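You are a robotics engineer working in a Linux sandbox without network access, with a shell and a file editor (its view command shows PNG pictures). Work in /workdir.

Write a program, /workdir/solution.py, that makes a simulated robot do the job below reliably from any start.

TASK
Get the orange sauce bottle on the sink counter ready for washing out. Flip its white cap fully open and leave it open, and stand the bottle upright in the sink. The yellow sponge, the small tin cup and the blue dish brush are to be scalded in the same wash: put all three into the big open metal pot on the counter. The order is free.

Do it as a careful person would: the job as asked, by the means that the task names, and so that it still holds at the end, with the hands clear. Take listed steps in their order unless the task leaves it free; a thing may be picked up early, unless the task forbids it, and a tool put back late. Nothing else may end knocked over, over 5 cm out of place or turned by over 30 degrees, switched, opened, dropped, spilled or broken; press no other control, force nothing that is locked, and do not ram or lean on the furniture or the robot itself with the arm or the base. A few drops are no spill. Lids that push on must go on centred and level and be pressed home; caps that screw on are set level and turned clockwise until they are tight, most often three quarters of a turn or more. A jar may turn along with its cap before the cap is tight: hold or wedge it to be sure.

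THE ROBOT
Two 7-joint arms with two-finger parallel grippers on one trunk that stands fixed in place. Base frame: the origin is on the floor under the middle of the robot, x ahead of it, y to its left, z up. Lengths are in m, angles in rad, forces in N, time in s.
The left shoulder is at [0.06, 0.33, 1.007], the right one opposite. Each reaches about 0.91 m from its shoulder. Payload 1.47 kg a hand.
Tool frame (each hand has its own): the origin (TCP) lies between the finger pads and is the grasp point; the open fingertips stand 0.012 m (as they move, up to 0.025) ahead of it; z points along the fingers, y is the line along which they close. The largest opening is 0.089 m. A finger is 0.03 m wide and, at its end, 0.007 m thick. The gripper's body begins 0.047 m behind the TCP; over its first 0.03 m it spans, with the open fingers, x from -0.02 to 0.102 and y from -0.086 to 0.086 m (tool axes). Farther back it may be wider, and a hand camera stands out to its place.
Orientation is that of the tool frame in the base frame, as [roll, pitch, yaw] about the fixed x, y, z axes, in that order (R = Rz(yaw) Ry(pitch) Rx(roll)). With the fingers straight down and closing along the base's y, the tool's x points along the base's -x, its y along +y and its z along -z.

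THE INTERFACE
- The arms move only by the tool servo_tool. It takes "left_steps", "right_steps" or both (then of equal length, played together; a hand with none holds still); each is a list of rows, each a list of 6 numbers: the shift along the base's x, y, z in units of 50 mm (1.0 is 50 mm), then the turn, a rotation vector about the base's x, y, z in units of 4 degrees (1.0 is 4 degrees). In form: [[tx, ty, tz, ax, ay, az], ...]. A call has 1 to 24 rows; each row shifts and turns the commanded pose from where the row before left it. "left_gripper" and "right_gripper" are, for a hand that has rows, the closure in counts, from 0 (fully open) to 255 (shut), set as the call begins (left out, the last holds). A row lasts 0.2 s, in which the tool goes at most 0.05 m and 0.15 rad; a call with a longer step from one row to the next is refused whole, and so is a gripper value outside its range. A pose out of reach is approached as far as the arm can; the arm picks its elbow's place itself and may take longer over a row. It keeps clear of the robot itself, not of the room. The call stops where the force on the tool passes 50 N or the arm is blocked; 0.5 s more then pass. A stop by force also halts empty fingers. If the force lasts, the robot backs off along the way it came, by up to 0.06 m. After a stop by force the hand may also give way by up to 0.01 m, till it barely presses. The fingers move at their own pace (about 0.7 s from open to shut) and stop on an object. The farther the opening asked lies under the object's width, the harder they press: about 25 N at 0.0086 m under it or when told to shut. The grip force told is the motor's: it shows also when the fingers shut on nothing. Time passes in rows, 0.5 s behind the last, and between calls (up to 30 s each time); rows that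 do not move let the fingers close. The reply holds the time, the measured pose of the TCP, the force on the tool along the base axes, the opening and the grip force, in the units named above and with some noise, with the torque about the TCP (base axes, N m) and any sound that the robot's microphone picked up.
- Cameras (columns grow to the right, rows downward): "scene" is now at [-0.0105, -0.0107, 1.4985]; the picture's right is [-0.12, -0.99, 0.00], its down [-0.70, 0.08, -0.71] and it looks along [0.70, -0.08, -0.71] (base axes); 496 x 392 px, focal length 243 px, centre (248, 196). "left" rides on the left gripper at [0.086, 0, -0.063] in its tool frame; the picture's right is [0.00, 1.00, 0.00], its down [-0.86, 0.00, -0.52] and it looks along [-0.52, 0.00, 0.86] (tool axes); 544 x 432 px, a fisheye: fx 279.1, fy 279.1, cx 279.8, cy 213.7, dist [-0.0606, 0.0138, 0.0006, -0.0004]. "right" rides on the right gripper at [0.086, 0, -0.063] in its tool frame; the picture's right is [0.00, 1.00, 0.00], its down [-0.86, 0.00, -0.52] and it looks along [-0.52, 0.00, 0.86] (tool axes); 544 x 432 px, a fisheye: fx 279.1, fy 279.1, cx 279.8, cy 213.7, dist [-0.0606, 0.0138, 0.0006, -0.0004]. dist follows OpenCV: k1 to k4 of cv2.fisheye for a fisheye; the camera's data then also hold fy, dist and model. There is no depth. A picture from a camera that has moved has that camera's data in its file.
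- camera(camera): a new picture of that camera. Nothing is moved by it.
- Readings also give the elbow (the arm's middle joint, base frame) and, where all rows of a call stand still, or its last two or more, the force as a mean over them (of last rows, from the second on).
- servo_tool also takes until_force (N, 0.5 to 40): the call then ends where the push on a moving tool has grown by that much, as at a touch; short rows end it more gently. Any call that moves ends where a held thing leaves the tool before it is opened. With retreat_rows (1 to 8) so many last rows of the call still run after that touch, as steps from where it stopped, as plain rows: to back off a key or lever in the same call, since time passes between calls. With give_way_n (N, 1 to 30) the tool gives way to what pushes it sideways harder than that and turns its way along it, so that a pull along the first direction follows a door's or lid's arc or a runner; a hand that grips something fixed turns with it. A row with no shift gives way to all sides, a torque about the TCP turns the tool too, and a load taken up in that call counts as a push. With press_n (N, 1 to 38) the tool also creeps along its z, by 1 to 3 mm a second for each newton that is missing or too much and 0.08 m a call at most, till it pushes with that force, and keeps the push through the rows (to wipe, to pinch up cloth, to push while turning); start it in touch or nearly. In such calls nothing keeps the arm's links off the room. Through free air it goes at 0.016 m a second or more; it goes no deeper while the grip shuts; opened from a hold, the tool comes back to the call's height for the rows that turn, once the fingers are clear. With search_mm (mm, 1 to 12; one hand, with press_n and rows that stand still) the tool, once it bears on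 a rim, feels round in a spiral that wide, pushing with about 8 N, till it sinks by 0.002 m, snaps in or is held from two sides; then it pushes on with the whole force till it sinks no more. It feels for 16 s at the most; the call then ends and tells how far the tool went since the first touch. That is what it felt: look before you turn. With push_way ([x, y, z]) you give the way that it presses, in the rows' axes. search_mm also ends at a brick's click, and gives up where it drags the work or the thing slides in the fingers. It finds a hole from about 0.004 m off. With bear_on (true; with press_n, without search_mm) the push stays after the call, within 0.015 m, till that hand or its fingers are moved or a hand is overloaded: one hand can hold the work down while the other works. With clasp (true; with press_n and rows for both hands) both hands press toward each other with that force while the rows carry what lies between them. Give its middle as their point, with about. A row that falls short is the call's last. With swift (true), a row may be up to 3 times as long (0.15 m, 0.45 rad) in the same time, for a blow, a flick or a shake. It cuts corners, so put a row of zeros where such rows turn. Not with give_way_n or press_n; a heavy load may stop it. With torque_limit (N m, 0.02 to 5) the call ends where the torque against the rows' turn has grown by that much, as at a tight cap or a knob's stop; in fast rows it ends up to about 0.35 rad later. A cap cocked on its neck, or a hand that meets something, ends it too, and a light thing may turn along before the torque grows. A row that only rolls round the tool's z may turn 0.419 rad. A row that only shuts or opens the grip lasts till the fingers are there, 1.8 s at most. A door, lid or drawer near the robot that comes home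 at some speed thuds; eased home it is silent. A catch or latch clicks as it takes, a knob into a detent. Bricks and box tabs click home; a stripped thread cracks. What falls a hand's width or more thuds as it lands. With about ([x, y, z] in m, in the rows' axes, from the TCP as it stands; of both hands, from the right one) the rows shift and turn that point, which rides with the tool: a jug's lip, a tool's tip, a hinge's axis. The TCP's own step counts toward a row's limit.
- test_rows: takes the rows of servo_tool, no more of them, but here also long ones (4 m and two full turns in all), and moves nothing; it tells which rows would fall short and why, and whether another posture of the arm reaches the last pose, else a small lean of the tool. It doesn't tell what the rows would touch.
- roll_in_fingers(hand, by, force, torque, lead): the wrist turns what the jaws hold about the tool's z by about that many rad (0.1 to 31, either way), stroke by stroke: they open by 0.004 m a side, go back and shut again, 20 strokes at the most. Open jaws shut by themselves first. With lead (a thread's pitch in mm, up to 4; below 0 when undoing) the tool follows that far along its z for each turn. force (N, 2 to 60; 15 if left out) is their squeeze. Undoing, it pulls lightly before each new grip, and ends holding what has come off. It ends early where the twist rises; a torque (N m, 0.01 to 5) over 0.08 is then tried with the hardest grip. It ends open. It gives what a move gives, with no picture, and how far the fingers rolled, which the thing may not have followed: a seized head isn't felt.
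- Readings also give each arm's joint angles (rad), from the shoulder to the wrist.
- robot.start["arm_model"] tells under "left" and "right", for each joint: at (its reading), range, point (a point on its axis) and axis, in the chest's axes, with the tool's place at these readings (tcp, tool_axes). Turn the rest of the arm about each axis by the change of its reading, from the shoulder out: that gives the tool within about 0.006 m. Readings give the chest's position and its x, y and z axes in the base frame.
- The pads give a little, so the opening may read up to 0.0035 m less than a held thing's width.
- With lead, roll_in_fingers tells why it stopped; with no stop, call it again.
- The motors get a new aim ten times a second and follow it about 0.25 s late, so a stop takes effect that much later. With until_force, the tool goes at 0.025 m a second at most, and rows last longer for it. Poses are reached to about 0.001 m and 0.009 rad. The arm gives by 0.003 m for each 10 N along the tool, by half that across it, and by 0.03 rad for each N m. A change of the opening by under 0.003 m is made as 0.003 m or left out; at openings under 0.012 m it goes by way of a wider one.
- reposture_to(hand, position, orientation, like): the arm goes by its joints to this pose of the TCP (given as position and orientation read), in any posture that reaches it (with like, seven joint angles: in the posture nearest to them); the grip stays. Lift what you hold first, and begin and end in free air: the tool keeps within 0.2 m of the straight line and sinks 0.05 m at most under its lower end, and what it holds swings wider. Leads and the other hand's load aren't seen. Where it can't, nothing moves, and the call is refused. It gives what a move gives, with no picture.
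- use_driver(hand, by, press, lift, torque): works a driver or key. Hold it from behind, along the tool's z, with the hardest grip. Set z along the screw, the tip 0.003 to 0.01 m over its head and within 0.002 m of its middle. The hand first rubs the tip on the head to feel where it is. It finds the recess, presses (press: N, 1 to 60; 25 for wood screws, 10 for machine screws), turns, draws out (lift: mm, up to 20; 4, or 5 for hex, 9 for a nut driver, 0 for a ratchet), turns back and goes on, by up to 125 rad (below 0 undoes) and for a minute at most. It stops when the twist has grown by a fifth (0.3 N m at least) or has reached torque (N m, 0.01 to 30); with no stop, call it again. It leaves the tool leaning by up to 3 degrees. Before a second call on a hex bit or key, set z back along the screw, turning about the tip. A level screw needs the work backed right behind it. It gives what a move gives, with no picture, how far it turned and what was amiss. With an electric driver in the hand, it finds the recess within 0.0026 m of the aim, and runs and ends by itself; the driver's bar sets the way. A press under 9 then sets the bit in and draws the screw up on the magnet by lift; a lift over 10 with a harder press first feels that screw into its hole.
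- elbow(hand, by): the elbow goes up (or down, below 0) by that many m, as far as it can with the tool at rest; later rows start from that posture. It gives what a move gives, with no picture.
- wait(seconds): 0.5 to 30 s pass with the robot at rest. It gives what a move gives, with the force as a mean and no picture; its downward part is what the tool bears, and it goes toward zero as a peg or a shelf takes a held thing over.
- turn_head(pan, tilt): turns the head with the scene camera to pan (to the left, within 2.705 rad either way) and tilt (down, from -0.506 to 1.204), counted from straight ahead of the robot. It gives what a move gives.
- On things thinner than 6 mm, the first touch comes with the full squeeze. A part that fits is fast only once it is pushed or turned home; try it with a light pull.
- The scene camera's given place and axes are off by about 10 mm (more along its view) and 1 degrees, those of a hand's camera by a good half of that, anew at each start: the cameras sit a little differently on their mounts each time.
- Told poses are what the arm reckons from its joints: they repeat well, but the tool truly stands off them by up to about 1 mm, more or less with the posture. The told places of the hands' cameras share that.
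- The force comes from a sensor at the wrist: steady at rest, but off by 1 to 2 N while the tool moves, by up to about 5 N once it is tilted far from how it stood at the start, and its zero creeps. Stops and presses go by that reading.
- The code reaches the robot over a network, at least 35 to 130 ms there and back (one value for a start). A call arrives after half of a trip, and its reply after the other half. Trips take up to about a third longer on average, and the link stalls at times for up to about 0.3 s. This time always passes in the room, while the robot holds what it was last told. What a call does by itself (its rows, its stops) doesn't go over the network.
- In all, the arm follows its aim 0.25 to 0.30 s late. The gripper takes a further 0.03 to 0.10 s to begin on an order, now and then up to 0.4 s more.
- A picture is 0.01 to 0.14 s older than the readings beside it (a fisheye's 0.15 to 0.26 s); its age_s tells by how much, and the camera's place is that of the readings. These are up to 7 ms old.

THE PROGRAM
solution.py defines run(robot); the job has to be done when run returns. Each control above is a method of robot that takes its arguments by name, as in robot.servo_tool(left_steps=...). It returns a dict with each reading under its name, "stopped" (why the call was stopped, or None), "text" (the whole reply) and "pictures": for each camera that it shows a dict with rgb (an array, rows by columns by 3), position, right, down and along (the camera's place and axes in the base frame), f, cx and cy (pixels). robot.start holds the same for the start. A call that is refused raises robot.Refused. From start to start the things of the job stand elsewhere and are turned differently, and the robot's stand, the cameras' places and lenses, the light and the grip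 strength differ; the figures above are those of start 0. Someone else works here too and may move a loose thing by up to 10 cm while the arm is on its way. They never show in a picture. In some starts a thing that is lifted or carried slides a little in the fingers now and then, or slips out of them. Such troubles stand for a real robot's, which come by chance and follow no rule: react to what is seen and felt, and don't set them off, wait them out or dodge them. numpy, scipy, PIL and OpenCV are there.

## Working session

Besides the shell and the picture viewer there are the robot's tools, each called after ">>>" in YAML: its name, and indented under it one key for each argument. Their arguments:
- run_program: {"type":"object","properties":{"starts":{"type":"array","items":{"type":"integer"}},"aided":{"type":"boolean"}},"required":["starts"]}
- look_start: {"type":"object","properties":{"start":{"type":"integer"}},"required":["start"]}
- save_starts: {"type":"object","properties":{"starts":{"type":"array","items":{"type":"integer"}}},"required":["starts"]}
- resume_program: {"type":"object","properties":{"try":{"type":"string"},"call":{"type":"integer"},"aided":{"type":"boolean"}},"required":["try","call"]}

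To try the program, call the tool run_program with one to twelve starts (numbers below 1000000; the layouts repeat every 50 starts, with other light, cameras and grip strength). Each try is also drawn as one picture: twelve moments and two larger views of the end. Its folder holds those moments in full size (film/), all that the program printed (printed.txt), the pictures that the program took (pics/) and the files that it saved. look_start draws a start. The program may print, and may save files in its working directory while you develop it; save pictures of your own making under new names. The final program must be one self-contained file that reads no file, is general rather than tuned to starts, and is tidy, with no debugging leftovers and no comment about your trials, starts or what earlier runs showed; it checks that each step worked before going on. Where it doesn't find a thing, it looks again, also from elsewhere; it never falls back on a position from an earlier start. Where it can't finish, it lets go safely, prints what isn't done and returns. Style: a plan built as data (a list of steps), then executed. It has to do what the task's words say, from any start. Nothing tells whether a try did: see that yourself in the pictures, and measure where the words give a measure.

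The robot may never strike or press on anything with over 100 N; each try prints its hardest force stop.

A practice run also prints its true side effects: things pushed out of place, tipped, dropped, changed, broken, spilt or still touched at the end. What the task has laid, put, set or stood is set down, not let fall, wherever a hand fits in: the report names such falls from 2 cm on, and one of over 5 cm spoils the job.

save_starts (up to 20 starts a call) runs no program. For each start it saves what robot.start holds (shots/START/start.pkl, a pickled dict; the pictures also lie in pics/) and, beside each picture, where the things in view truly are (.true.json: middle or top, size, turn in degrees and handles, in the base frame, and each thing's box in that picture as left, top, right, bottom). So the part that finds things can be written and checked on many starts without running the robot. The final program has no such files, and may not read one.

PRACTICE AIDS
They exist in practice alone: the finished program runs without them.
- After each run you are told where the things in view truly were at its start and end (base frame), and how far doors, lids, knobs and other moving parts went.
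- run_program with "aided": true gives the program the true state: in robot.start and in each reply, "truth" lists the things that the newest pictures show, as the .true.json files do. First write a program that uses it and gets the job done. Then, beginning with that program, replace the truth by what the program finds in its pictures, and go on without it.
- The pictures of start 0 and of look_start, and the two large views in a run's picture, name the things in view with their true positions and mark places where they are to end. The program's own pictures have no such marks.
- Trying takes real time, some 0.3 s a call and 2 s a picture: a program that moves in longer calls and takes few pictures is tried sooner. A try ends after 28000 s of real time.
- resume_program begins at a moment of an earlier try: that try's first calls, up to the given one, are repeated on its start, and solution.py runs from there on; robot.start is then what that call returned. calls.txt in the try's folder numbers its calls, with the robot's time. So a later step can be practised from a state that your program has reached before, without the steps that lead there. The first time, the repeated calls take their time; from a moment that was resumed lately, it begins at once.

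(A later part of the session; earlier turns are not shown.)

```bash
cd /workdir; cat src/c_find.py src/d_room.py
```

```text
# ---------------------------------------------------------------- the things

BASIN = np.array([0.148, 0.198])                            # half sizes of the sink's opening
BASIN_DEPTH = 0.127
DRAIN = np.array([0.047, 0.004, -BASIN_DEPTH])
FRONT, BACK, RIGHT, LEFT = -0.259, 0.239, -0.289, 0.872     # counter edges, from the sink's middle
TOWEL = 0.56                                                # where the tea towel begins, on the left
POT_RADIUS, POT_HEIGHT, POT_FLOOR = 0.120, 0.182, 0.004
HANDLE = np.array([0.136, 0.031, 0.160])                    # end of a handle's bar, in the pot's axes
CAP_RADIUS, CAP, LID = 0.0202, (0.180, 0.1932), (0.1951, 0.2024)    # with their least and greatest heights
HINGE = np.array([-0.0201, 0.0, 0.1962])                    # the thumb tab points along +x
LID_STOP = 150.0
BOTTLE_WEIGHT = 5.6


def oval(half_x, half_y, z, power=2.7):
    unit = ring(1.0, 0.0, 32)[:, :2]
    unit /= (np.abs(unit) ** power).sum(1, keepdims=True) ** (1 / power)
    return np.column_stack([unit * (half_x, half_y), np.full(len(unit), z)])


def knob(x, z, radius):
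    return np.vstack([ring(radius, z, 16), ring(0.6 * radius, z + 0.006, 8),
                      ring(0.6 * radius, z - 0.006, 8)]) + (x, 0, 0)


def lid(angle):
    """Lid and thumb tab, opened by an angle."""
    swing = turn((0, -1, 0), angle)
    return [(part - HINGE) @ swing.T + HINGE for part in (
        np.vstack([ring(CAP_RADIUS, z) for z in LID]), block((0.018, 0.0245), (-0.007, 0.007), (LID[0], 0.198)))]


@dataclass
class Shape:
    parts: list             # convex pieces, standing on z = 0
    colour: str             # None for bare metal
    level: float            # height at which it is searched for
    size: float             # radius over which its colour is gathered
    turns: tuple            # first guesses of its turn, from the long axis of its colour
    posts: list             # x, y, radius and height of upright cylinders that cover it
    sure: float             # support from which it counts as found


SHAPES = {
    "sponge": Shape([block((-0.044, 0.044), (-0.030, 0.030), (0.0, 0.026))], "yellow", 0.015, 0.06, (0, 60, 120),
                    [(x, 0, 0.038, 0.03) for x in (-0.018, 0.018)], 0.30),
    "cup": Shape([np.vstack([ring(0.0398, 0), ring(0.0385, 0.047), ring(0.0357, 0.0535), ring(0.029, 0.0562)])],
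                 None, 0.03, 0.04, (0,), [(0, 0, 0.04, 0.057)], 0.42),
    "brush": Shape([np.vstack([knob(-0.111, 0.006, 0.0114), knob(-0.027, 0.018, 0.011)]),
                    np.vstack([knob(-0.027, 0.018, 0.011), knob(0.032, 0.031, 0.0085)]),
                    np.vstack([knob(0.032, 0.031, 0.0085), knob(0.084, 0.031, 0.008)]),
                    knob(0.099, 0.030, 0.021)], "blue", 0.02, 0.25, (0, 180),
                   [(x, 0, 0.014, 0.04) for x in np.arange(-0.11, 0.08, 0.02)] + [(0.099, 0, 0.027, 0.04)], 0.30),
    "bottle": Shape([np.vstack([oval(0.0255, 0.0403, 0.004), oval(0.0253, 0.0402, 0.119), oval(0.0242, 0.0384, 0.135),
                                oval(0.0194, 0.022, 0.164, 2.2), ring(0.015, 0.175)]),
                     np.vstack([ring(CAP_RADIUS, z) for z in CAP])], "orange", 0.145, 0.04,
                    (0, 45, 90, 135), [(0, y, 0.028, 0.16) for y in (-0.015, 0.015)] + [(0, 0, 0.026, 0.207)], 0.30),
}


@dataclass
class Thing:
    name: str
    position: np.ndarray    # middle of its underside
    yaw: float
    lid_angle: float = 0.0

    def parts(self):
        return [placed(part, self.position, self.yaw) for part in SHAPES[self.name].parts]

    def points(self):
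        bristles = [ring(0.024, 0.002, 12) + (0.099, 0, 0)] if self.name == "brush" else []
        return np.vstack(self.parts() + [placed(part, self.position, self.yaw) for part in bristles])

    def frame(self):
        return Pose(self.position, turn(UP, self.yaw))

    def posts(self):
        posts = np.array(SHAPES[self.name].posts + [(0, 0, 0.062, 0.235)] * (self.lid_angle > 0))
        feet = placed(posts[:, :3] * (1, 1, 0), self.position, self.yaw)
        return np.column_stack([feet[:, :2], posts[:, 2], feet[:, 2] + posts[:, 3]])

    def support(self, views):
        """How well the pictures show the thing in this place: about 0.5 if they do, 0 if not."""
        colour, parts = SHAPES[self.name].colour, self.parts()
        if self.name == "bottle":
            cap = np.vstack([parts[1], placed(lid(0)[0], self.position)]) if self.lid_angle == 0 else parts[1]
            scores = [(v.colour_support(parts[0], colour) + v.edge_support(parts[0]) + v.edge_support(cap)) / 3
                      for v in views]
        elif colour:
            scores = [np.mean([v.colour_support(part, colour) for part in parts]) for v in views]
        else:
            scores = [v.edge_support(parts[0]) for v in views]
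        return float(np.mean(scores))

    def fitted(self, views, step=0.003):
        """The same thing, shifted and turned to where the pictures show it best."""
        def moved(q):
            return replace(self, position=np.r_[q[:2], self.position[2]], yaw=wrap(q[2]) if len(q) > 2 else 0.0)
        count = 2 if self.name == "cup" else 3
        return moved(climb(lambda q: moved(q).support(views),
                           np.r_[self.position[:2], self.yaw][:count], (step, step, 1000 * step)[:count]))

    def certainty(self, views):
        """Support, counted over the part of the thing that the pictures can show."""
        return self.support(views) / max(0.5, np.mean([view.shows(self.points()) for view in views]))


def find_sink(views, level):
    """The middle of the sink's opening, from its outline and the edges of the counter."""
    grid = Grid((0.25, 1.15), (-0.8, 0.8), 0.002)
    circle = ring(1.0, 0.0, 500)[:, :2]
    unit = circle / (circle ** 4).sum(1, keepdims=True) ** 0.25
    normals = unit ** 3 / BASIN
    points, normals = [unit * BASIN], [normals / np.linalg.norm(normals, axis=1, keepdims=True)]
    for start, end, normal in (((FRONT, RIGHT), (FRONT, 0.4), (1, 0)), ((BACK, RIGHT), (BACK, 0.4), (1, 0)),
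                               ((FRONT, RIGHT), (BACK, RIGHT), (0, 1))):
        points.append(np.linspace(start, end, 120))
        normals.append(np.tile(normal, (120, 1)))
    score = grid.match(sum(grid.edges(view, level) for view in views), np.vstack(points), np.vstack(normals))
    return np.r_[grid.peaks(score, 1)[0], level] if score.max() > 0.25 * len(views) else None


def find_pot(views, grid, level):
    """The middle of the pot's underside, from its bright rim."""
    rim = ring(POT_RADIUS, POT_HEIGHT, 300)
    score = grid.match(sum(grid.edges(view, level + POT_HEIGHT) for view in views), rim, rim / POT_RADIUS)
    borders = [ring(POT_RADIUS + half, POT_HEIGHT, 60) for half in (-0.002, 0.002)]

    def support(xy):
        return np.mean([view.edge_support(border + (*xy, level)) for view in views for border in borders])

    best = climb(support, grid.peaks(score, 1)[0], (0.002, 0.002))
    return np.r_[best, level] if support(best) > 0.2 else None


def find_handles(pot, views):
    """The azimuth of the pot's handles."""
    bar = np.vstack([ring(0.0035, 0, 8)[:, [0, 2, 1]] + HANDLE * (1, end, 1) for end in (-1, 1)])
    return max(range(0, 180, 2), key=lambda azimuth: sum(
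        view.edge_support(placed(bar, pot, azimuth + half)) for view in views for half in (0, 180)))


def pot_has_left(pot, view):
    """Whether the view would show the pot's rim, and doesn't."""
    rim = ring(POT_RADIUS, POT_HEIGHT, 60)

    def support(xy):
        return max(view.edge_support(ring(POT_RADIUS + half, POT_HEIGHT, 60) + (*xy, pot[2])) for half in (-0.002, 0.002))

    share = view.shows(rim + pot)
    best = climb(support, pot[:2], (0.002, 0.002))
    return share > 0.4 and (support(best) < 0.25 * share or np.linalg.norm(best - pot[:2]) > 0.01)


def first_guesses(name, views, grid, level):
    """Places and turns where the thing may stand on a level surface."""
    shape = SHAPES[name]
    if shape.colour is None:
        score = sum(grid.match(sum(grid.edges(view, level + z) for view in views), ring(r, 0, 120), ring(1, 0, 120))
                    for z, r in ((0.003, 0.0395), (0.05, 0.038)))
        return [(xy, 0.0) for xy in grid.peaks(score, 15)]
    guesses = []
    for points in (grid.at(level + shape.level), grid.at(level + 0.7 * shape.level)):
        clear = np.array([grid.clear(view, points) for view in views])
        seen = np.array([view.from_above(view.map(shape.colour), points) for view in views])
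        share = (clear * seen).sum(0) / (clear.sum(0) + 0.3)
        smooth = cv2.GaussianBlur(share, (0, 0), 5)
        for peak in grid.peaks(smooth * (smooth > 0.1) - (smooth <= 0.1), 6):
            weights = share ** 2 * (np.hypot(grid.x - peak[0], grid.y - peak[1]) < shape.size)
            if weights.sum() > 30:
                spots, weights = points[..., :2].reshape(-1, 2), weights.ravel()
                middle = np.average(spots, 0, weights)
                axis = azimuth_of(np.linalg.eigh(np.cov(spots.T, aweights=weights))[1][:, 1])
                if all(np.linalg.norm(middle - other) > 0.008 for other, _ in guesses):
                    guesses += [(middle, axis + angle) for angle in shape.turns]
    return guesses


def tab_support(bottle, views):
    """How much better the shut cap's outline fits with a thumb tab on the side of bottle.yaw than without."""
    disc, tab = (placed(part, bottle.position, bottle.yaw) for part in lid(0))
    cap = np.vstack([disc, bottle.parts()[1]])
    total = 0.0
    for view in views:
        for part, other, sign, count in ((tab, cap, 1, 32), (cap, tab, -1, 128)):
            pixels, normals = view.outline(part, count)
            hull = cv2.convexHull(view.project(other).astype(np.float32))
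            depth = np.array([cv2.pointPolygonTest(hull, tuple(pixel), True) for pixel in pixels.tolist()])
            total += sign * view.edges_along(pixels, normals)[sign * depth < -1.5].sum()
    return total / len(views)


def cap_as_seen(bottle, views):
    """The bottle with its thumb tab on the side and its lid at the angle that the views show."""
    def support(part, place, yaw=0.0):
        off_level = max(0.0, abs(place[2] - bottle.position[2]) - 0.002)
        return np.mean([view.edge_support(placed(part, place, yaw)) for view in views]) - 200 * off_level

    def best_fit(part):
        place = climb(lambda q: support(part, q), bottle.position, (0.001,) * 3)
        return support(part, place), place

    base = SHAPES["bottle"].parts[1]
    (shut, shut_place), (bare, place) = best_fit(np.vstack([base, lid(0)[0]])), best_fit(base)
    if shut > bare:
        place, angle = shut_place, 0.0
        half = max((0, 180), key=lambda half: tab_support(Thing("bottle", place, bottle.yaw + half), views))
    else:
        half, _, angle = max(product((0, 180), range(-6, 7, 3), range(21, 166, 3)),
                             key=lambda q: support(lid(q[2])[0], place, bottle.yaw + q[0] + q[1]))
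    return Thing("bottle", np.r_[place[:2], bottle.position[2]], wrap(bottle.yaw + half), float(angle))


def seen_in_pot(name, pot, view):
    """Whether a view from above the pot shows the thing inside it."""
    shape, span = SHAPES[name], np.array([-POT_RADIUS, POT_RADIUS])
    grid = Grid(pot[0] + span, pot[1] + span, 0.002)
    if shape.colour is None:
        things = [Thing(name, np.r_[xy, pot[2] + POT_FLOOR], 0.0).fitted([view], 0.005)
                  for xy, _ in first_guesses(name, [view], grid, pot[2])]
        return any(thing.certainty([view]) > 0.58 for thing in things
                   if np.linalg.norm((thing.position - pot)[:2]) < POT_RADIUS - 0.045)
    inside = np.hypot(grid.x - pot[0], grid.y - pot[1]) < POT_RADIUS
    return (view.from_above(view.map(shape.colour), grid.at(pot[2] + 0.03)) * inside).sum() * grid.step ** 2 > 0.001


# ---------------------------------------------------------------- the arms as bodies

SHOULDERS = {"left": np.array([0.06, 0.33, 1.007]), "right": np.array([0.06, -0.33, 1.007])}
UPPER_ARM, FOREARM, REACH = 0.298, 0.351, 0.640
OPEN = 0.0888
CAMERA = np.array([0.086, 0.0, -0.063])


@dataclass
class Pose:
    position: np.ndarray
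    axes: np.ndarray

    def shifted(self, shift):
        return Pose(self.position + shift, self.axes)

    def backed(self, distance):
        return self.shifted(-distance * self.axes[:, 2])

    def distance(self, other):
        """Distance that counts a turn of a radian as 0.1 m."""
        return (np.linalg.norm(self.position - other.position)
                + 0.1 * Rotation.from_matrix(self.axes @ other.axes.T).magnitude())

    def to_room(self, points):
        return points @ self.axes.T + self.position

    def to_tool(self, points):
        return (points - self.position) @ self.axes

    def lean(self):
        """The turn that leans fingers pointing straight down into this pose."""
        axis = np.cross(-UP, self.axes[:, 2])
        size = np.linalg.norm(axis)
        return axis / (size + 1e-12) * np.arctan2(size, -self.axes[2, 2])

    def camera_side(self):
        return azimuth_of(Rotation.from_rotvec(self.lean()).inv().apply(self.axes[:, 0].copy()))


PARK = {"left": Pose(np.array([0.36, 0.40, 1.15]), hand_axes(0, 31)),
        "right": Pose(np.array([0.32, -0.40, 1.17]), hand_axes(0, 31))}
OTHER = {"left": "right", "right": "left"}


def from_parked(hand, points):
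    """Distance from the hand in its parked pose."""
    x, y, z = PARK[hand].to_tool(points).T
    return np.sqrt(x * x + y * y + (z - np.clip(z, -0.27, -0.06)) ** 2) - 0.13


def outward(hand, position):
    return azimuth_of(position - SHOULDERS[hand])


def wrist_turn(hand, pose):
    """The camera's side, counted from the side away from the shoulder. The wrist can't pass 180."""
    return wrap(pose.camera_side() - outward(hand, pose.backed(0.2).position))


def between(hand, start, end, share):
    """A pose on the way from start to end, turning the way that the wrist can."""
    sweep = wrap(end.camera_side() - start.camera_side())
    sweep += 360 * round((wrist_turn(hand, end) - wrist_turn(hand, start) - sweep) / 360)
    lean = Rotation.from_rotvec(start.lean() + share * (end.lean() - start.lean())).as_matrix()
    return Pose(start.position + share * (end.position - start.position),
                lean @ hand_axes(start.camera_side() + share * sweep))


def steps_along(hand, poses, step, spin):
    """Poses no farther apart than step and spin, from after the first of the poses to the last."""
    steps = []
    for start, end in zip(poses, poses[1:]):
        angle = (np.degrees(np.linalg.norm(end.lean() - start.lean()))
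                 + 2 * np.degrees(Rotation.from_matrix(hand_axes(between(hand, start, end, 0.5).camera_side())
                                                       @ hand_axes(start.camera_side()).T).magnitude()))
        count = int(max(np.linalg.norm(end.position - start.position) / step, angle / spin)) + 1
        steps += [between(hand, start, end, (k + 1) / count) for k in range(count)]
    return steps


def wrist_of(hand, pose):
    """The wrist's middle and the forearm's direction, with the elbow up."""
    fingers, flange = pose.axes[:, 2], pose.backed(0.247).position
    inward = Rotation.from_rotvec(pose.lean()).apply(-heading(outward(hand, flange)))
    wrist = flange + 0.076 * inward
    span = wrist - SHOULDERS[hand]
    length = np.clip(np.linalg.norm(span), 0.1, UPPER_ARM + FOREARM - 1e-4)
    drop = np.arccos((FOREARM ** 2 + length ** 2 - UPPER_ARM ** 2) / (2 * FOREARM * length)) + 0.22
    slope = np.arcsin(np.clip(span[2] / length, -1, 1)) - drop
    forearm = np.cos(slope) * heading(azimuth_of(span)) + np.sin(slope) * UP
    across = -forearm + (forearm @ fingers) * fingers
    if across @ inward > 0.4:
        wrist = flange + 0.076 * across / np.linalg.norm(across)
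    return wrist, forearm


def spare_reach(hand, pose):
    return REACH - np.linalg.norm(wrist_of(hand, pose)[0] - SHOULDERS[hand])


def within_reach(hand, pose, spare=0.005):
    """The pose, leaned away from the shoulder as far as the arm needs to reach it."""
    axis = heading(outward(hand, pose.position) - 90)
    for angle in range(0, 60, 3):
        leaned = Pose(pose.position, turn(axis, angle) @ pose.axes)
        if spare_reach(hand, leaned) > spare:
            break
    return leaned


def fingertip(width):
    """How far the fingertips stand ahead of the TCP."""
    return 0.025 - 0.013 * (width / OPEN) ** 2


@lru_cache(maxsize=None)
def hand_balls(width):
    """Middles and radii of balls that cover the hand, in tool axes; the first eight are the fingertips."""
    half, tip, links = width / 2, fingertip(width), 0.052 + 0.034 * width / OPEN
    points = [block((-0.015, 0.015), (-half - 0.007, -half, half, half + 0.007), (tip,)),
              block((-0.015, 0.015), (-half - 0.014, half + 0.014), (tip - 0.03,)),
              block((-0.019, 0.019), (-half - 0.03, half + 0.03), (tip - 0.055,)),
              block((-0.02, 0.02), (-links, links), (-0.06, -0.08)),
              block((-0.03, 0.03), (-0.054, -0.02, 0.02, 0.054), (-0.05, -0.085, -0.12)),
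              block((-0.038, 0.038), (-0.03, 0.0, 0.03), (-0.15,)),
              block((0.0,), (-0.054, 0.054), (-0.15,)),
              block((0.055, 0.08, 0.11), (-0.016, 0.016), (-0.06, -0.10)),
              block((-0.06,), (-0.02, 0.02), (-0.083, -0.122))]
    points = np.vstack(points)
    return (np.vstack([points, block((0,), (0,), (-0.165, -0.21, -0.255))]),
            np.r_[np.zeros(len(points)), 0.05, 0.045, 0.045])


def arm_balls(hand, pose, width):
    points, radii = hand_balls(round(width, 3))
    wrist, forearm = wrist_of(hand, pose)
    back = np.array([0.0, 0.05, 0.10, 0.16, 0.22, 0.29])
    return (np.vstack([pose.to_room(points), wrist - np.outer(back, forearm)]),
            np.r_[radii, 0.055, 0.06, 0.06, 0.055, 0.05, 0.05])


# ---------------------------------------------------------------- the room

class Room:
    """What is known of the counter and the things on it."""

    def __init__(self, sink):
        self.sink, self.level = sink, sink[2]
        self.pot, self.handles, self.things = None, 0.0, {}

    def grid(self, level):
        if level < self.level - 0.05:
            return Grid(self.sink[0] + BASIN[0] * np.array([-1, 1]), self.sink[1] + BASIN[1] * np.array([-1, 1]), 0.002)
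        return Grid(self.sink[0] + np.array([FRONT, BACK]), self.sink[1] + np.array([RIGHT, LEFT]), 0.002)

    def inside_basin(self, points):
        """How far level points lie inside the sink's opening."""
        corner = np.abs(points[..., :2] - self.sink[:2]) - (BASIN - 0.09)
        return 0.09 - np.linalg.norm(np.maximum(corner, 0), axis=-1) - np.minimum(corner.max(-1), 0)

    def on_counter(self, points):
        """How far level points lie inside the edges of the counter top."""
        x, y = (points[..., :2] - self.sink[:2]).T
        return np.minimum.reduce([x - FRONT, BACK - x, y - RIGHT, LEFT - y, -self.inside_basin(points)])

    def in_pot(self, thing):
        return np.linalg.norm((thing.position - self.pot)[:2]) < POT_RADIUS

    def above_surfaces(self, points):
        """Distance from the counter top and from the sink."""
        x, _, z = (points - self.sink).T
        basin = np.minimum(self.inside_basin(points) - 0.01 + 0.15 * np.minimum(z, 0), z + BASIN_DEPTH)
        return np.maximum.reduce([z, FRONT - x, basin])

    def from_walls(self, points):
        x, y, z = (points - self.sink).T
        tap = np.maximum.reduce([-x, y + 0.08, 0.17 - z])
        return np.minimum.reduce([np.maximum(y - RIGHT, FRONT - 0.1 - x), BACK - 0.02 - x, tap])

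    def from_pot(self, points, inside=False):
        radius, z = np.linalg.norm((points - self.pot)[..., :2], axis=-1), points[..., 2] - self.pot[2]
        if inside:
            return np.maximum(POT_RADIUS - 0.003 - radius, z - POT_HEIGHT)
        out, aside, _ = np.abs((points - self.pot) @ turn(UP, self.handles)).T
        handles = np.maximum.reduce([out - HANDLE[0], aside - HANDLE[1] - 0.005, np.abs(z - HANDLE[2])]) - 0.006
        return np.minimum(np.maximum(radius - POT_RADIUS - 0.003, z - POT_HEIGHT), handles)

    def from_things(self, points, without=()):
        posts = [thing.posts() for name, thing in self.things.items() if name not in without]
        if not posts:
            return np.ones(len(points))
        posts = np.vstack(posts)
        aside = np.linalg.norm(points[:, None, :2] - posts[:, :2], axis=2) - posts[:, 2]
        return np.maximum(aside, points[:, 2:] - posts[:, 3]).min(1)

    def free_space(self, points, without=(), inside_pot=False):
        """Distance from all that stands up from the counter."""
        return np.minimum.reduce([self.from_walls(points), self.from_pot(points, inside_pot),
                                  self.from_things(points, without)])

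    def clearance(self, hand, pose, width, load=None, without=(), inside_pot=False):
        """The least gap between the arm, with its load in tool axes, and anything else."""
        points, radii = arm_balls(hand, pose, width)
        gaps = [self.free_space(points, without, inside_pot) - radii, (self.above_surfaces(points) - radii)[12:],
                from_parked(OTHER[hand], points) - radii]
        if load is not None:
            gaps.append(self.free_space(pose.to_room(load), without, inside_pot))
        return float(np.concatenate(gaps).min())

    def views_of(self, thing, views):
        """The views in which nothing known hides the thing."""
        target = thing.position + SHAPES[thing.name].level * UP
        shares = np.linspace(0.03, 1, 60)[:, None]

        def hidden(view):
            line = target + shares * (view.position - target)
            near_pot = np.linalg.norm((line - self.pot)[:, :2], axis=1) - POT_RADIUS
            wall = -near_pot if self.in_pot(thing) else near_pot
            return (np.maximum(wall, line[:, 2] - self.pot[2] - POT_HEIGHT).min() < 0.005
                    or self.from_things(line, [thing.name]).min() < 0.0 or self.above_surfaces(line).min() < 0.0)

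        return [view for view in views if view.shows(thing.points()) > 0.4 and not hidden(view)]

    def could_stand(self, thing):
        on_drain = thing.name == "cup" and np.linalg.norm(thing.position - self.sink - DRAIN) < 0.03
        return (abs(self.above_surfaces(thing.position[None])[0]) < 0.001 and not on_drain and not self.in_pot(thing)
                and self.from_things(thing.position[None] + 0.01 * UP, [thing.name])[0] > 0)

    def find(self, name, views):
        """The thing as the views show it, on the counter or else in the sink; None if they don't."""
        for level in (self.level, self.level - BASIN_DEPTH):
            found = []
            for xy, yaw in first_guesses(name, views, self.grid(level), level):
                thing = Thing(name, np.r_[xy, level], yaw)
                showing = self.views_of(thing, views)
                if len(showing) >= 2 and self.could_stand(thing):
                    thing = thing.fitted(showing, 0.005)
                    showing = self.views_of(thing, views)
                    if len(showing) >= 2 and self.could_stand(thing) and thing.certainty(showing) > SHAPES[name].sure:
                        found.append(((thing.certainty(showing) - 0.2) * np.sqrt(len(showing)), thing))
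            if found:
                return max(found, key=lambda entry: entry[0])[1]
        return None
```

```bash
cd /workdir; cat src/e_plan.py src/f_body.py
```

```text
# ---------------------------------------------------------------- choosing poses

@dataclass
class Grip:
    points: list            # where the pads may bear, in the thing's axes, the best first
    sides: tuple            # camera sides that close the jaws the right way, from the thing's turn
    leans: range
    best_lean: float
    opening: float
    widths: tuple           # least and greatest reading of a good hold
    squeeze: float = 0.0    # the opening to ask for
    tilt: float = 0.0       # how far from upright it may be let go in the pot
    yaws: tuple = (0,)      # turns in which the left hand takes it well
    rolls: tuple = (0,)     # sideways leans that will do where there is little room


GRIPS = {
    "sponge": Grip([(0, 0, 0.013), (-0.02, 0, 0.013), (0.02, 0, 0.013)], (0, 180), range(-25, 36, 5), 0, OPEN,
                   (0.034, 0.066), 0.046, 30, (90, 120, 60), (0, -10, 10)),
    "cup": Grip([(0, 0, 0.036)], tuple(range(0, 360, 10)), range(-35, 31, 5), 5, OPEN, (0.068, 0.083), 0.0, 25),
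    "brush": Grip([(0, 0, 0.023), (-0.04, 0, 0.016), (0.045, 0, 0.031), (-0.075, 0, 0.011)], (0, 180), range(0, 41, 5),
                  40, 0.055, (0.009, 0.028), 0.0, 45, (90, -90, 60, -120), (0, -10, 10, -20, 20)),
    "bottle": Grip([(0, 0, 0.187)], (0, 180), range(-20, 26, 5), 0, 0.07, (0.035, 0.044)),
}
HOVER, LIFT = 0.07, 0.015
WRIST_LIMIT = 145.0


def rate(room, hand, poses, width, load=None, without=()):
    """The clearance along some poses, up to what is ample; below 0 if the arm can't take them."""
    if any(abs(wrist_turn(hand, pose)) > WRIST_LIMIT for pose in poses) or spare_reach(hand, poses[0]) < 0:
        return -1.0
    return min(0.022, *(room.clearance(hand, pose, width, load, without) for pose in poses))


def grasps(room, hand, thing, makeshift=False):
    """The ways in which the hand can take the thing, the best first, with their clearances."""
    grip, found = GRIPS[thing.name], []
    tip, count = fingertip(grip.widths[0]), None if makeshift else 1
    for point, roll, side, lean in product(np.array(grip.points[:count]), grip.rolls[:count], grip.sides, grip.leans):
        axes = turn(heading(thing.yaw), roll) @ hand_axes(thing.yaw + side, lean)
        pose = Pose(thing.frame().to_room(point), axes).backed(tip - 0.012)
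        lowest = min(pose.to_room(hand_balls(width)[0][:8])[:, 2].min() for width in (grip.widths[0], grip.opening))
        pose = pose.shifted(max(0.0, thing.position[2] + 0.005 - lowest) * UP)
        gap = rate(room, hand, [pose.backed(d) for d in (0, HOVER / 2, HOVER)], grip.opening, without=[thing.name])
        if gap > 0.006 and spare_reach(hand, within_reach(hand, pose.backed(HOVER))) > 0:
            worth = (gap - 0.0004 * abs(lean - grip.best_lean) - 0.00002 * abs(wrist_turn(hand, pose))
                     - 0.001 * abs(roll) - 0.15 * abs(point[0]))
            found.append((worth, gap, pose))
    return [(pose, gap) for _, gap, pose in sorted(found, key=lambda entry: -entry[0])]


def easy_to_take(room, thing, tolerance):
    """Whether the left hand has room to take the thing with about the lean that suits it."""
    return any(gap > 0.015 and abs(np.degrees(np.linalg.norm(pose.lean())) - GRIPS[thing.name].best_lean) < tolerance
               for pose, gap in grasps(room, "left", thing)[:1])


WORK_YAW = -142.0                   # the bottle's turn for the flip, with its tab toward the right arm
SIDE_HOVER = 0.045
UPPER_EDGE, LOWER_EDGE = np.array([0.015, 0.0, 0.025]), np.array([-0.015, 0.0, 0.025])  # of the shut fingertips
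FLIP_ABOVE = (0.05, 0.28, 78)       # the upper edge's x and z in the bottle's axes, and the hand's lean
FLIP_START = (0.032, 0.187, 76)
FLIP_PATH = [(0.017, 0.207, 74), (0.0135, 0.219, 68), (0.003, 0.230, 68), (-0.011, 0.236, 68)]


def work_place(room):
    """Where the bottle stands for the flip: between the arms, near the counter's front edge."""
    return np.array([room.sink[0] + FRONT + 0.07, 0.02, room.level])


def side_hold(bottle):
    """Poses above, beside and at the bottle, the last of which holds its flat faces and leaves its cap free."""
    hold = Pose(bottle.frame().to_room(np.array([0.0, -0.01, 0.095])), hand_axes(bottle.yaw + 90, 80))
    return hold.backed(0.06).shifted(0.175 * UP), hold.backed(SIDE_HOVER), hold


def flip_pose(bottle, x, z, lean, edge=UPPER_EDGE):
    """The pose whose shut fingers point at the thumb tab, with an edge at x and z in the bottle's axes."""
    axes = hand_axes(bottle.yaw + 180, lean)
    return Pose(bottle.frame().to_room(np.array([x, 0.0, z])) - axes @ edge, axes)


def lid_pose(bottle, angle):
    """The pose in which the fingertips' lower edge bears on the inside of a lid that is open by an angle."""
    x, _, z = HINGE + turn((0, -1, 0), angle) @ (0.032, 0, 0)
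    return flip_pose(bottle, x, z, FLIP_PATH[-1][2], LOWER_EDGE)


def ready_to_flip(room, bottle):
    """Whether the left hand has room to hold the bottle while the right one flips its lid."""
    flips = [flip_pose(bottle, *FLIP_START), lid_pose(bottle, LID_STOP)]
    return (abs(wrap(bottle.yaw - WORK_YAW)) < 10 and np.linalg.norm(bottle.position - work_place(room)) < 0.13
            and rate(room, "left", side_hold(bottle), OPEN, without=["bottle"]) > 0.012
            and rate(room, "right", flips, 0.0, without=["bottle"]) > 0.012)


@dataclass
class Load:
    """A thing in the hand, with the tool's pose in the thing's own axes."""
    thing: Thing
    grasp: Pose

    @staticmethod
    def of(thing, pose):
        frame = thing.frame()
        return Load(thing, Pose(frame.to_tool(pose.position), frame.axes.T @ pose.axes))

    def points(self):
        """Points of the thing in tool axes."""
        return self.grasp.to_tool(replace(self.thing, position=np.zeros(3), yaw=0.0).points()[::3])

    def pose_for(self, thing):
        """The tool's pose that stands the load in the place of thing."""
        frame = thing.frame()
        return Pose(frame.to_room(self.grasp.position), frame.axes @ self.grasp.axes)

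    def carried_by(self, pose):
        """The load as it is when the tool has this pose, and its tilt."""
        axes = pose.axes @ self.grasp.axes.T
        thing = replace(self.thing, position=pose.position - axes @ self.grasp.position, yaw=azimuth_of(axes[:, 0]))
        return thing, float(np.degrees(np.arccos(np.clip(axes[2, 2], -1, 1))))


def route(room, hand, start, goal, width, load=None):
    """The lowest clear way from start to goal, as a list of poses; None if there is none."""
    points, without = (None, []) if load is None else (load.points(), [load.thing.name])
    upright = load is not None and load.thing.name == "bottle"

    def gap(pose):
        low = pose.to_room(hand_balls(round(width, 3))[0][:8] if points is None else points)
        return min(room.clearance(hand, pose, width, points, without), room.above_surfaces(low).min() + 0.012,
                   spare_reach(hand, pose) + 0.025)

    needed = min(0.022, gap(start), gap(goal)) - 0.003
    best, best_gap = None, min(0.008, needed)

    def via(pose, z, toward, shift):
        aim = SHOULDERS[hand] if toward == "shoulder" else room.pot
        raised = Pose(np.r_[(pose.position + shift * heading(azimuth_of(aim - pose.position)))[:2], z], pose.axes)
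        return raised if upright else within_reach(hand, raised)

    def ways():
        yield [start, goal]
        for rise in np.arange(0.0, 0.25, 0.04):
            z = max(start.position[2], goal.position[2]) + rise
            yield [start, via(start, z, "pot", -0.05), goal]
            for toward, shift in (("shoulder", 0.0), ("shoulder", 0.06), ("pot", -0.05), ("shoulder", 0.14)):
                yield [start, via(start, z, toward, shift), via(goal, z, toward, shift), goal]

    for way in ways():
        least = 1.0
        for pose in steps_along(hand, way, 0.025, 12):
            least = min(least, gap(pose))
            if least < best_gap:
                break
        if least >= needed:
            return way
        if least > best_gap:
            best, best_gap = way, least
    return best


def can_carry(room, hand, load, goal):
    lifted = load.pose_for(load.thing).shifted(LIFT * UP)
    return route(room, hand, lifted, goal, np.mean(GRIPS[load.thing.name].widths), load) is not None


def plan_for_spot(room, hand, load, spot):
    """The load and its way down to a spot on the counter or in the sink; None if the hand can't bring it there."""
    name, pose = load.thing.name, load.pose_for(spot)
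    top = pose.shifted((room.level + LIFT - spot.position[2]) * UP)
    roomy = rate(room, hand, [top, pose, pose.backed(HOVER)], GRIPS[name].opening, without=[name]) > 0.012
    return (load, [top, pose]) if roomy and can_carry(room, hand, load, top) else None


POT_PLACES = {"sponge": (135.0, 0.055), "cup": (-95.0, 0.052), "brush": (180.0, 0.0)}   # bearing and radius


def way_into_pot(room, load, width):
    """Poses of the left hand from above the rim down to where the load meets the bottom of the pot."""
    name, points = load.thing.name, load.points()
    away = outward("left", room.pot)
    bearing, radius = POT_PLACES[name]
    place = room.pot + radius * heading(away + bearing)
    others = [other for other, thing in room.things.items() if other == name or room.in_pot(thing)]
    outside = [other for other in room.things if other == name or other not in others]

    def pose_at(q, side, lowest):
        axes = Rotation.from_rotvec(np.radians([q[2], q[3], 0])).as_matrix() @ hand_axes(side)
        return Pose(room.pot + (q[0], q[1], lowest - (points @ axes[2]).min()), axes)

    def slack(pose):
        return min(room.clearance("left", pose, width, None, [name], True) - 0.012, spare_reach("left", pose),
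                   room.from_pot(pose.to_room(points), True).min() - 0.007,
                   (WRIST_LIMIT - abs(wrist_turn("left", pose))) / 1000)

    def worth(q):
        pose = pose_at(q, q[4], POT_FLOOR)
        thing, tilt = load.carried_by(pose)
        apart = room.from_things(pose.to_room(points), outside).min()
        return (5 * min(slack(pose), 0.0) + 0.5 * min(slack(pose), 0.005) + min(apart, 0.005) - 0.0005 * tilt
                - 0.005 * max(0.0, tilt + 2 - GRIPS[name].tilt) - 0.4 * np.linalg.norm((thing.position - place)[:2]))

    def way_up(bottom):
        side, q, way = bottom[4], bottom[:4], [pose_at(bottom, bottom[4], POT_FLOOR)]
        for lowest in np.linspace(POT_FLOOR, POT_HEIGHT + 0.025, 8)[1:]:
            def ease(p, last=q):
                change = np.linalg.norm((p - last) * (1, 1, 0.002, 0.002))
                return min(slack(pose_at(p, side, lowest)), 0.008) - 0.1 * change
            q = climb(ease, q, (0.005, 0.005, 3, 3))
            way.insert(0, pose_at(q, side, lowest))
        return way

    sides = away + np.array([-120, -40, 40, 120])
    upright = [turn(UP, side - load.grasp.camera_side()) @ np.degrees(load.grasp.lean()) for side in sides]
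    bottoms = [climb(worth, [0, 0, *lean[:2], side], (0.01, 0.01, 5, 5, 15))
               for side, level in zip(sides, upright) for lean in (level, 10 * heading(away - 90))]
    for bottom in sorted(bottoms, key=worth, reverse=True)[:3]:
        pose = pose_at(bottom, bottom[4], POT_FLOOR)
        if slack(pose) > -0.007 and load.carried_by(pose)[1] < GRIPS[name].tilt:
            way = way_up(bottom)
            if min(slack(pose) for pose in steps_along("left", way, 0.01, 5)) > -0.007:
                return way
    return None


def plan_for_pot(room, thing):
    """A grasp of the left hand and its way into the pot; None if there is none."""
    options = grasps(room, "left", thing)
    for pose, _ in options[:12:3] + options[12::8]:
        load = Load.of(thing, pose)
        way = way_into_pot(room, load, GRIPS[thing.name].opening)
        if way and can_carry(room, "left", load, way[0]):
            return load, way
    return None


def free_spots(room, thing, yaws, wish):
    """Places where the thing stands well on the counter, the nearest to wish first."""
    grid = Grid(room.sink[0] + np.array([FRONT, 0.0]), room.sink[1] + np.array([RIGHT, TOWEL - 0.04]), 0.012)
    spots = grid.at(room.level).reshape(-1, 3)
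    spots = spots[(room.on_counter(spots) > 0.03) & (room.free_space(spots + 0.01 * UP, [thing.name]) > 0.05)]
    for spot in spots[np.argsort(np.linalg.norm((spots - wish)[:, :2], axis=1))]:
        for yaw in yaws:
            moved = replace(thing, position=spot, yaw=yaw)
            points = moved.points()
            if room.on_counter(points).min() > 0.015 and room.free_space(points, [thing.name]).min() > 0.025:
                yield moved


def lookouts(room, hand, target, distance, start, count, height):
    """Poses from which the hand's camera sees the target, well apart from each other."""
    sight = np.array([-np.sin(np.radians(22)), 0.0, np.cos(np.radians(22))])
    options = []
    for far in (distance, distance + 0.06, distance + 0.12):
        for side in range(-120, 121, 30):
            for lean in (0, 22, 45):
                axes = hand_axes(outward(hand, target) + side, lean)
                pose = Pose(target - axes @ (CAMERA + far * sight), axes)
                line = np.linspace(pose.to_room(CAMERA), target, 20)[:-3]
                if (rate(room, hand, [pose], OPEN) > 0.02 and pose.position[2] > room.level + height
                        and room.from_pot(line, room.from_pot(target[None])[0] < 0).min() > 0.01):
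                    options.append(pose)
        if len(options) >= 3 * count:
            break
    chosen = sorted(options, key=lambda pose: np.linalg.norm(pose.position - start.position)
                    + 0.001 * abs(wrist_turn(hand, pose) - wrist_turn(hand, start)))[:1]
    while 0 < len(chosen) < min(count, len(options)):
        chosen.append(max(options, key=lambda pose: min(
            np.linalg.norm(pose.to_room(CAMERA) - other.to_room(CAMERA)) for other in chosen)
            - 0.0002 * abs(wrist_turn(hand, pose) - wrist_turn(hand, chosen[-1]))))
    return chosen


# ---------------------------------------------------------------- moving the robot

FINGERS_DOWN = [0.0, -0.95, 0.0, 2.43, 0.0, 1.16, 0.0]      # joint angles in rad, with the elbow up
FINGERS_LEVEL = {"left": [0.1, -0.2, 0.0, 2.65, -1.0, -0.95, 0.6], "right": [0.7, -0.3, 0.0, 2.8, 0.0, -0.7, 0.0]}


class Trouble(Exception):
    """A step didn't go as planned."""


class Blocked(Trouble):
    """There is no way to do a step as things stand."""


class Body:
    """The robot's controls in terms of poses and openings."""

    def __init__(self, robot):
        self.robot, self.reading = robot, robot.start
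        self.mounts = {}
        self.trail = {hand: [] for hand in SHOULDERS}

    def call(self, control, **arguments):
        try:
            self.reading = getattr(self.robot, control)(**arguments)
        except self.robot.Refused as refusal:
            raise Trouble(f"{control} was refused: {refusal}") from None
        return self.reading["stopped"]

    def pose(self, hand):
        return Pose(np.array(self.reading[f"{hand}_position"]),
                    Rotation.from_euler("xyz", self.reading[f"{hand}_orientation"]).as_matrix())

    def width(self, hand):
        return self.reading[f"{hand}_width"]

    def squeezes(self, hand):
        return self.reading[f"{hand}_grasp_force"] > 1.5

    def force(self, hand):
        self.call("wait", seconds=0.6)
        return np.array(self.reading[f"{hand}_mean force"])

    def look(self, hand):
        self.call("wait", seconds=0.5)
        pose = self.pose(hand)
        view = View(hand, self.robot.camera(camera=hand)["pictures"][hand], (pose.position, pose.axes, self.width(hand)))
        return view.mount(self.mounts.get(hand, np.zeros(6)))

    def jaws(self, hand, opening):
        self.call("servo_tool", **{f"{hand}_steps": [[0.0] * 6], f"{hand}_gripper": round(255 * (1 - opening / OPEN))})
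        return self.width(hand)

    def follow(self, hand, poses, step=0.03, spin=7.0, touch=None, loaded=False):
        """Move through the poses. With touch, stop at that force and tell whether it came. A load that slides
        in the fingers jerks like a touch, so with a load the force has to last or to come again."""
        ahead, stops = steps_along(hand, [self.pose(hand), *poses], step, spin), []
        rest = self.force(hand) if loaded else None
        while ahead:
            ahead = steps_along(hand, [self.pose(hand), ahead[0]], 0.045, 8.0) + ahead[1:]
            part, ahead = [self.pose(hand), *ahead[:24]], ahead[24:]
            rows = [np.r_[(b.position - a.position) / 0.05,
                          Rotation.from_matrix(b.axes @ a.axes.T).as_rotvec(degrees=True) / 4].tolist()
                    for a, b in zip(part, part[1:])]
            stopped = self.call("servo_tool", **{f"{hand}_steps": rows}, **({"until_force": touch} if touch else {}))
            misses = [pose.distance(self.pose(hand)) for pose in part]
            reached = np.argmin(misses) + 1
            self.trail[hand] += part[:reached]
            if stopped and touch and "as was asked" in stopped:
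                stops.append(self.pose(hand))
                again = len(stops) > 2 or (len(stops) == 2 and stops[0].distance(stops[1]) < 0.006)
                if not loaded or again or np.linalg.norm(self.force(hand) - rest) > 2.0:
                    return True
                ahead = part[reached:] + ahead
            elif stopped or misses[-1] > 0.02:
                raise Trouble(f"the {hand} arm didn't get there: {stopped or 'out of reach'}")
        return False

    def retrace(self, hand, mark, step=0.02):
        """Go back along the way that the hand came, to where its trail had the length mark."""
        back = self.trail[hand][mark:][::-1]
        corners = back[:1]
        for pose in back[1:]:
            if pose.distance(corners[-1]) > 0.7 * step:
                corners.append(pose)
        self.follow(hand, corners[1:] + back[-1:], 2 * step)
        del self.trail[hand][mark:]

    def reposture(self, hand, pose, joints):
        """Go to a pose in free air, in the posture nearest to the joint angles."""
        stopped = self.call("reposture_to", hand=hand, position=pose.position.tolist(), like=joints,
                            orientation=Rotation.from_matrix(pose.axes).as_euler("xyz").tolist())
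        if stopped:
            raise Trouble(f"the {hand} arm didn't change its posture: {stopped}")
```

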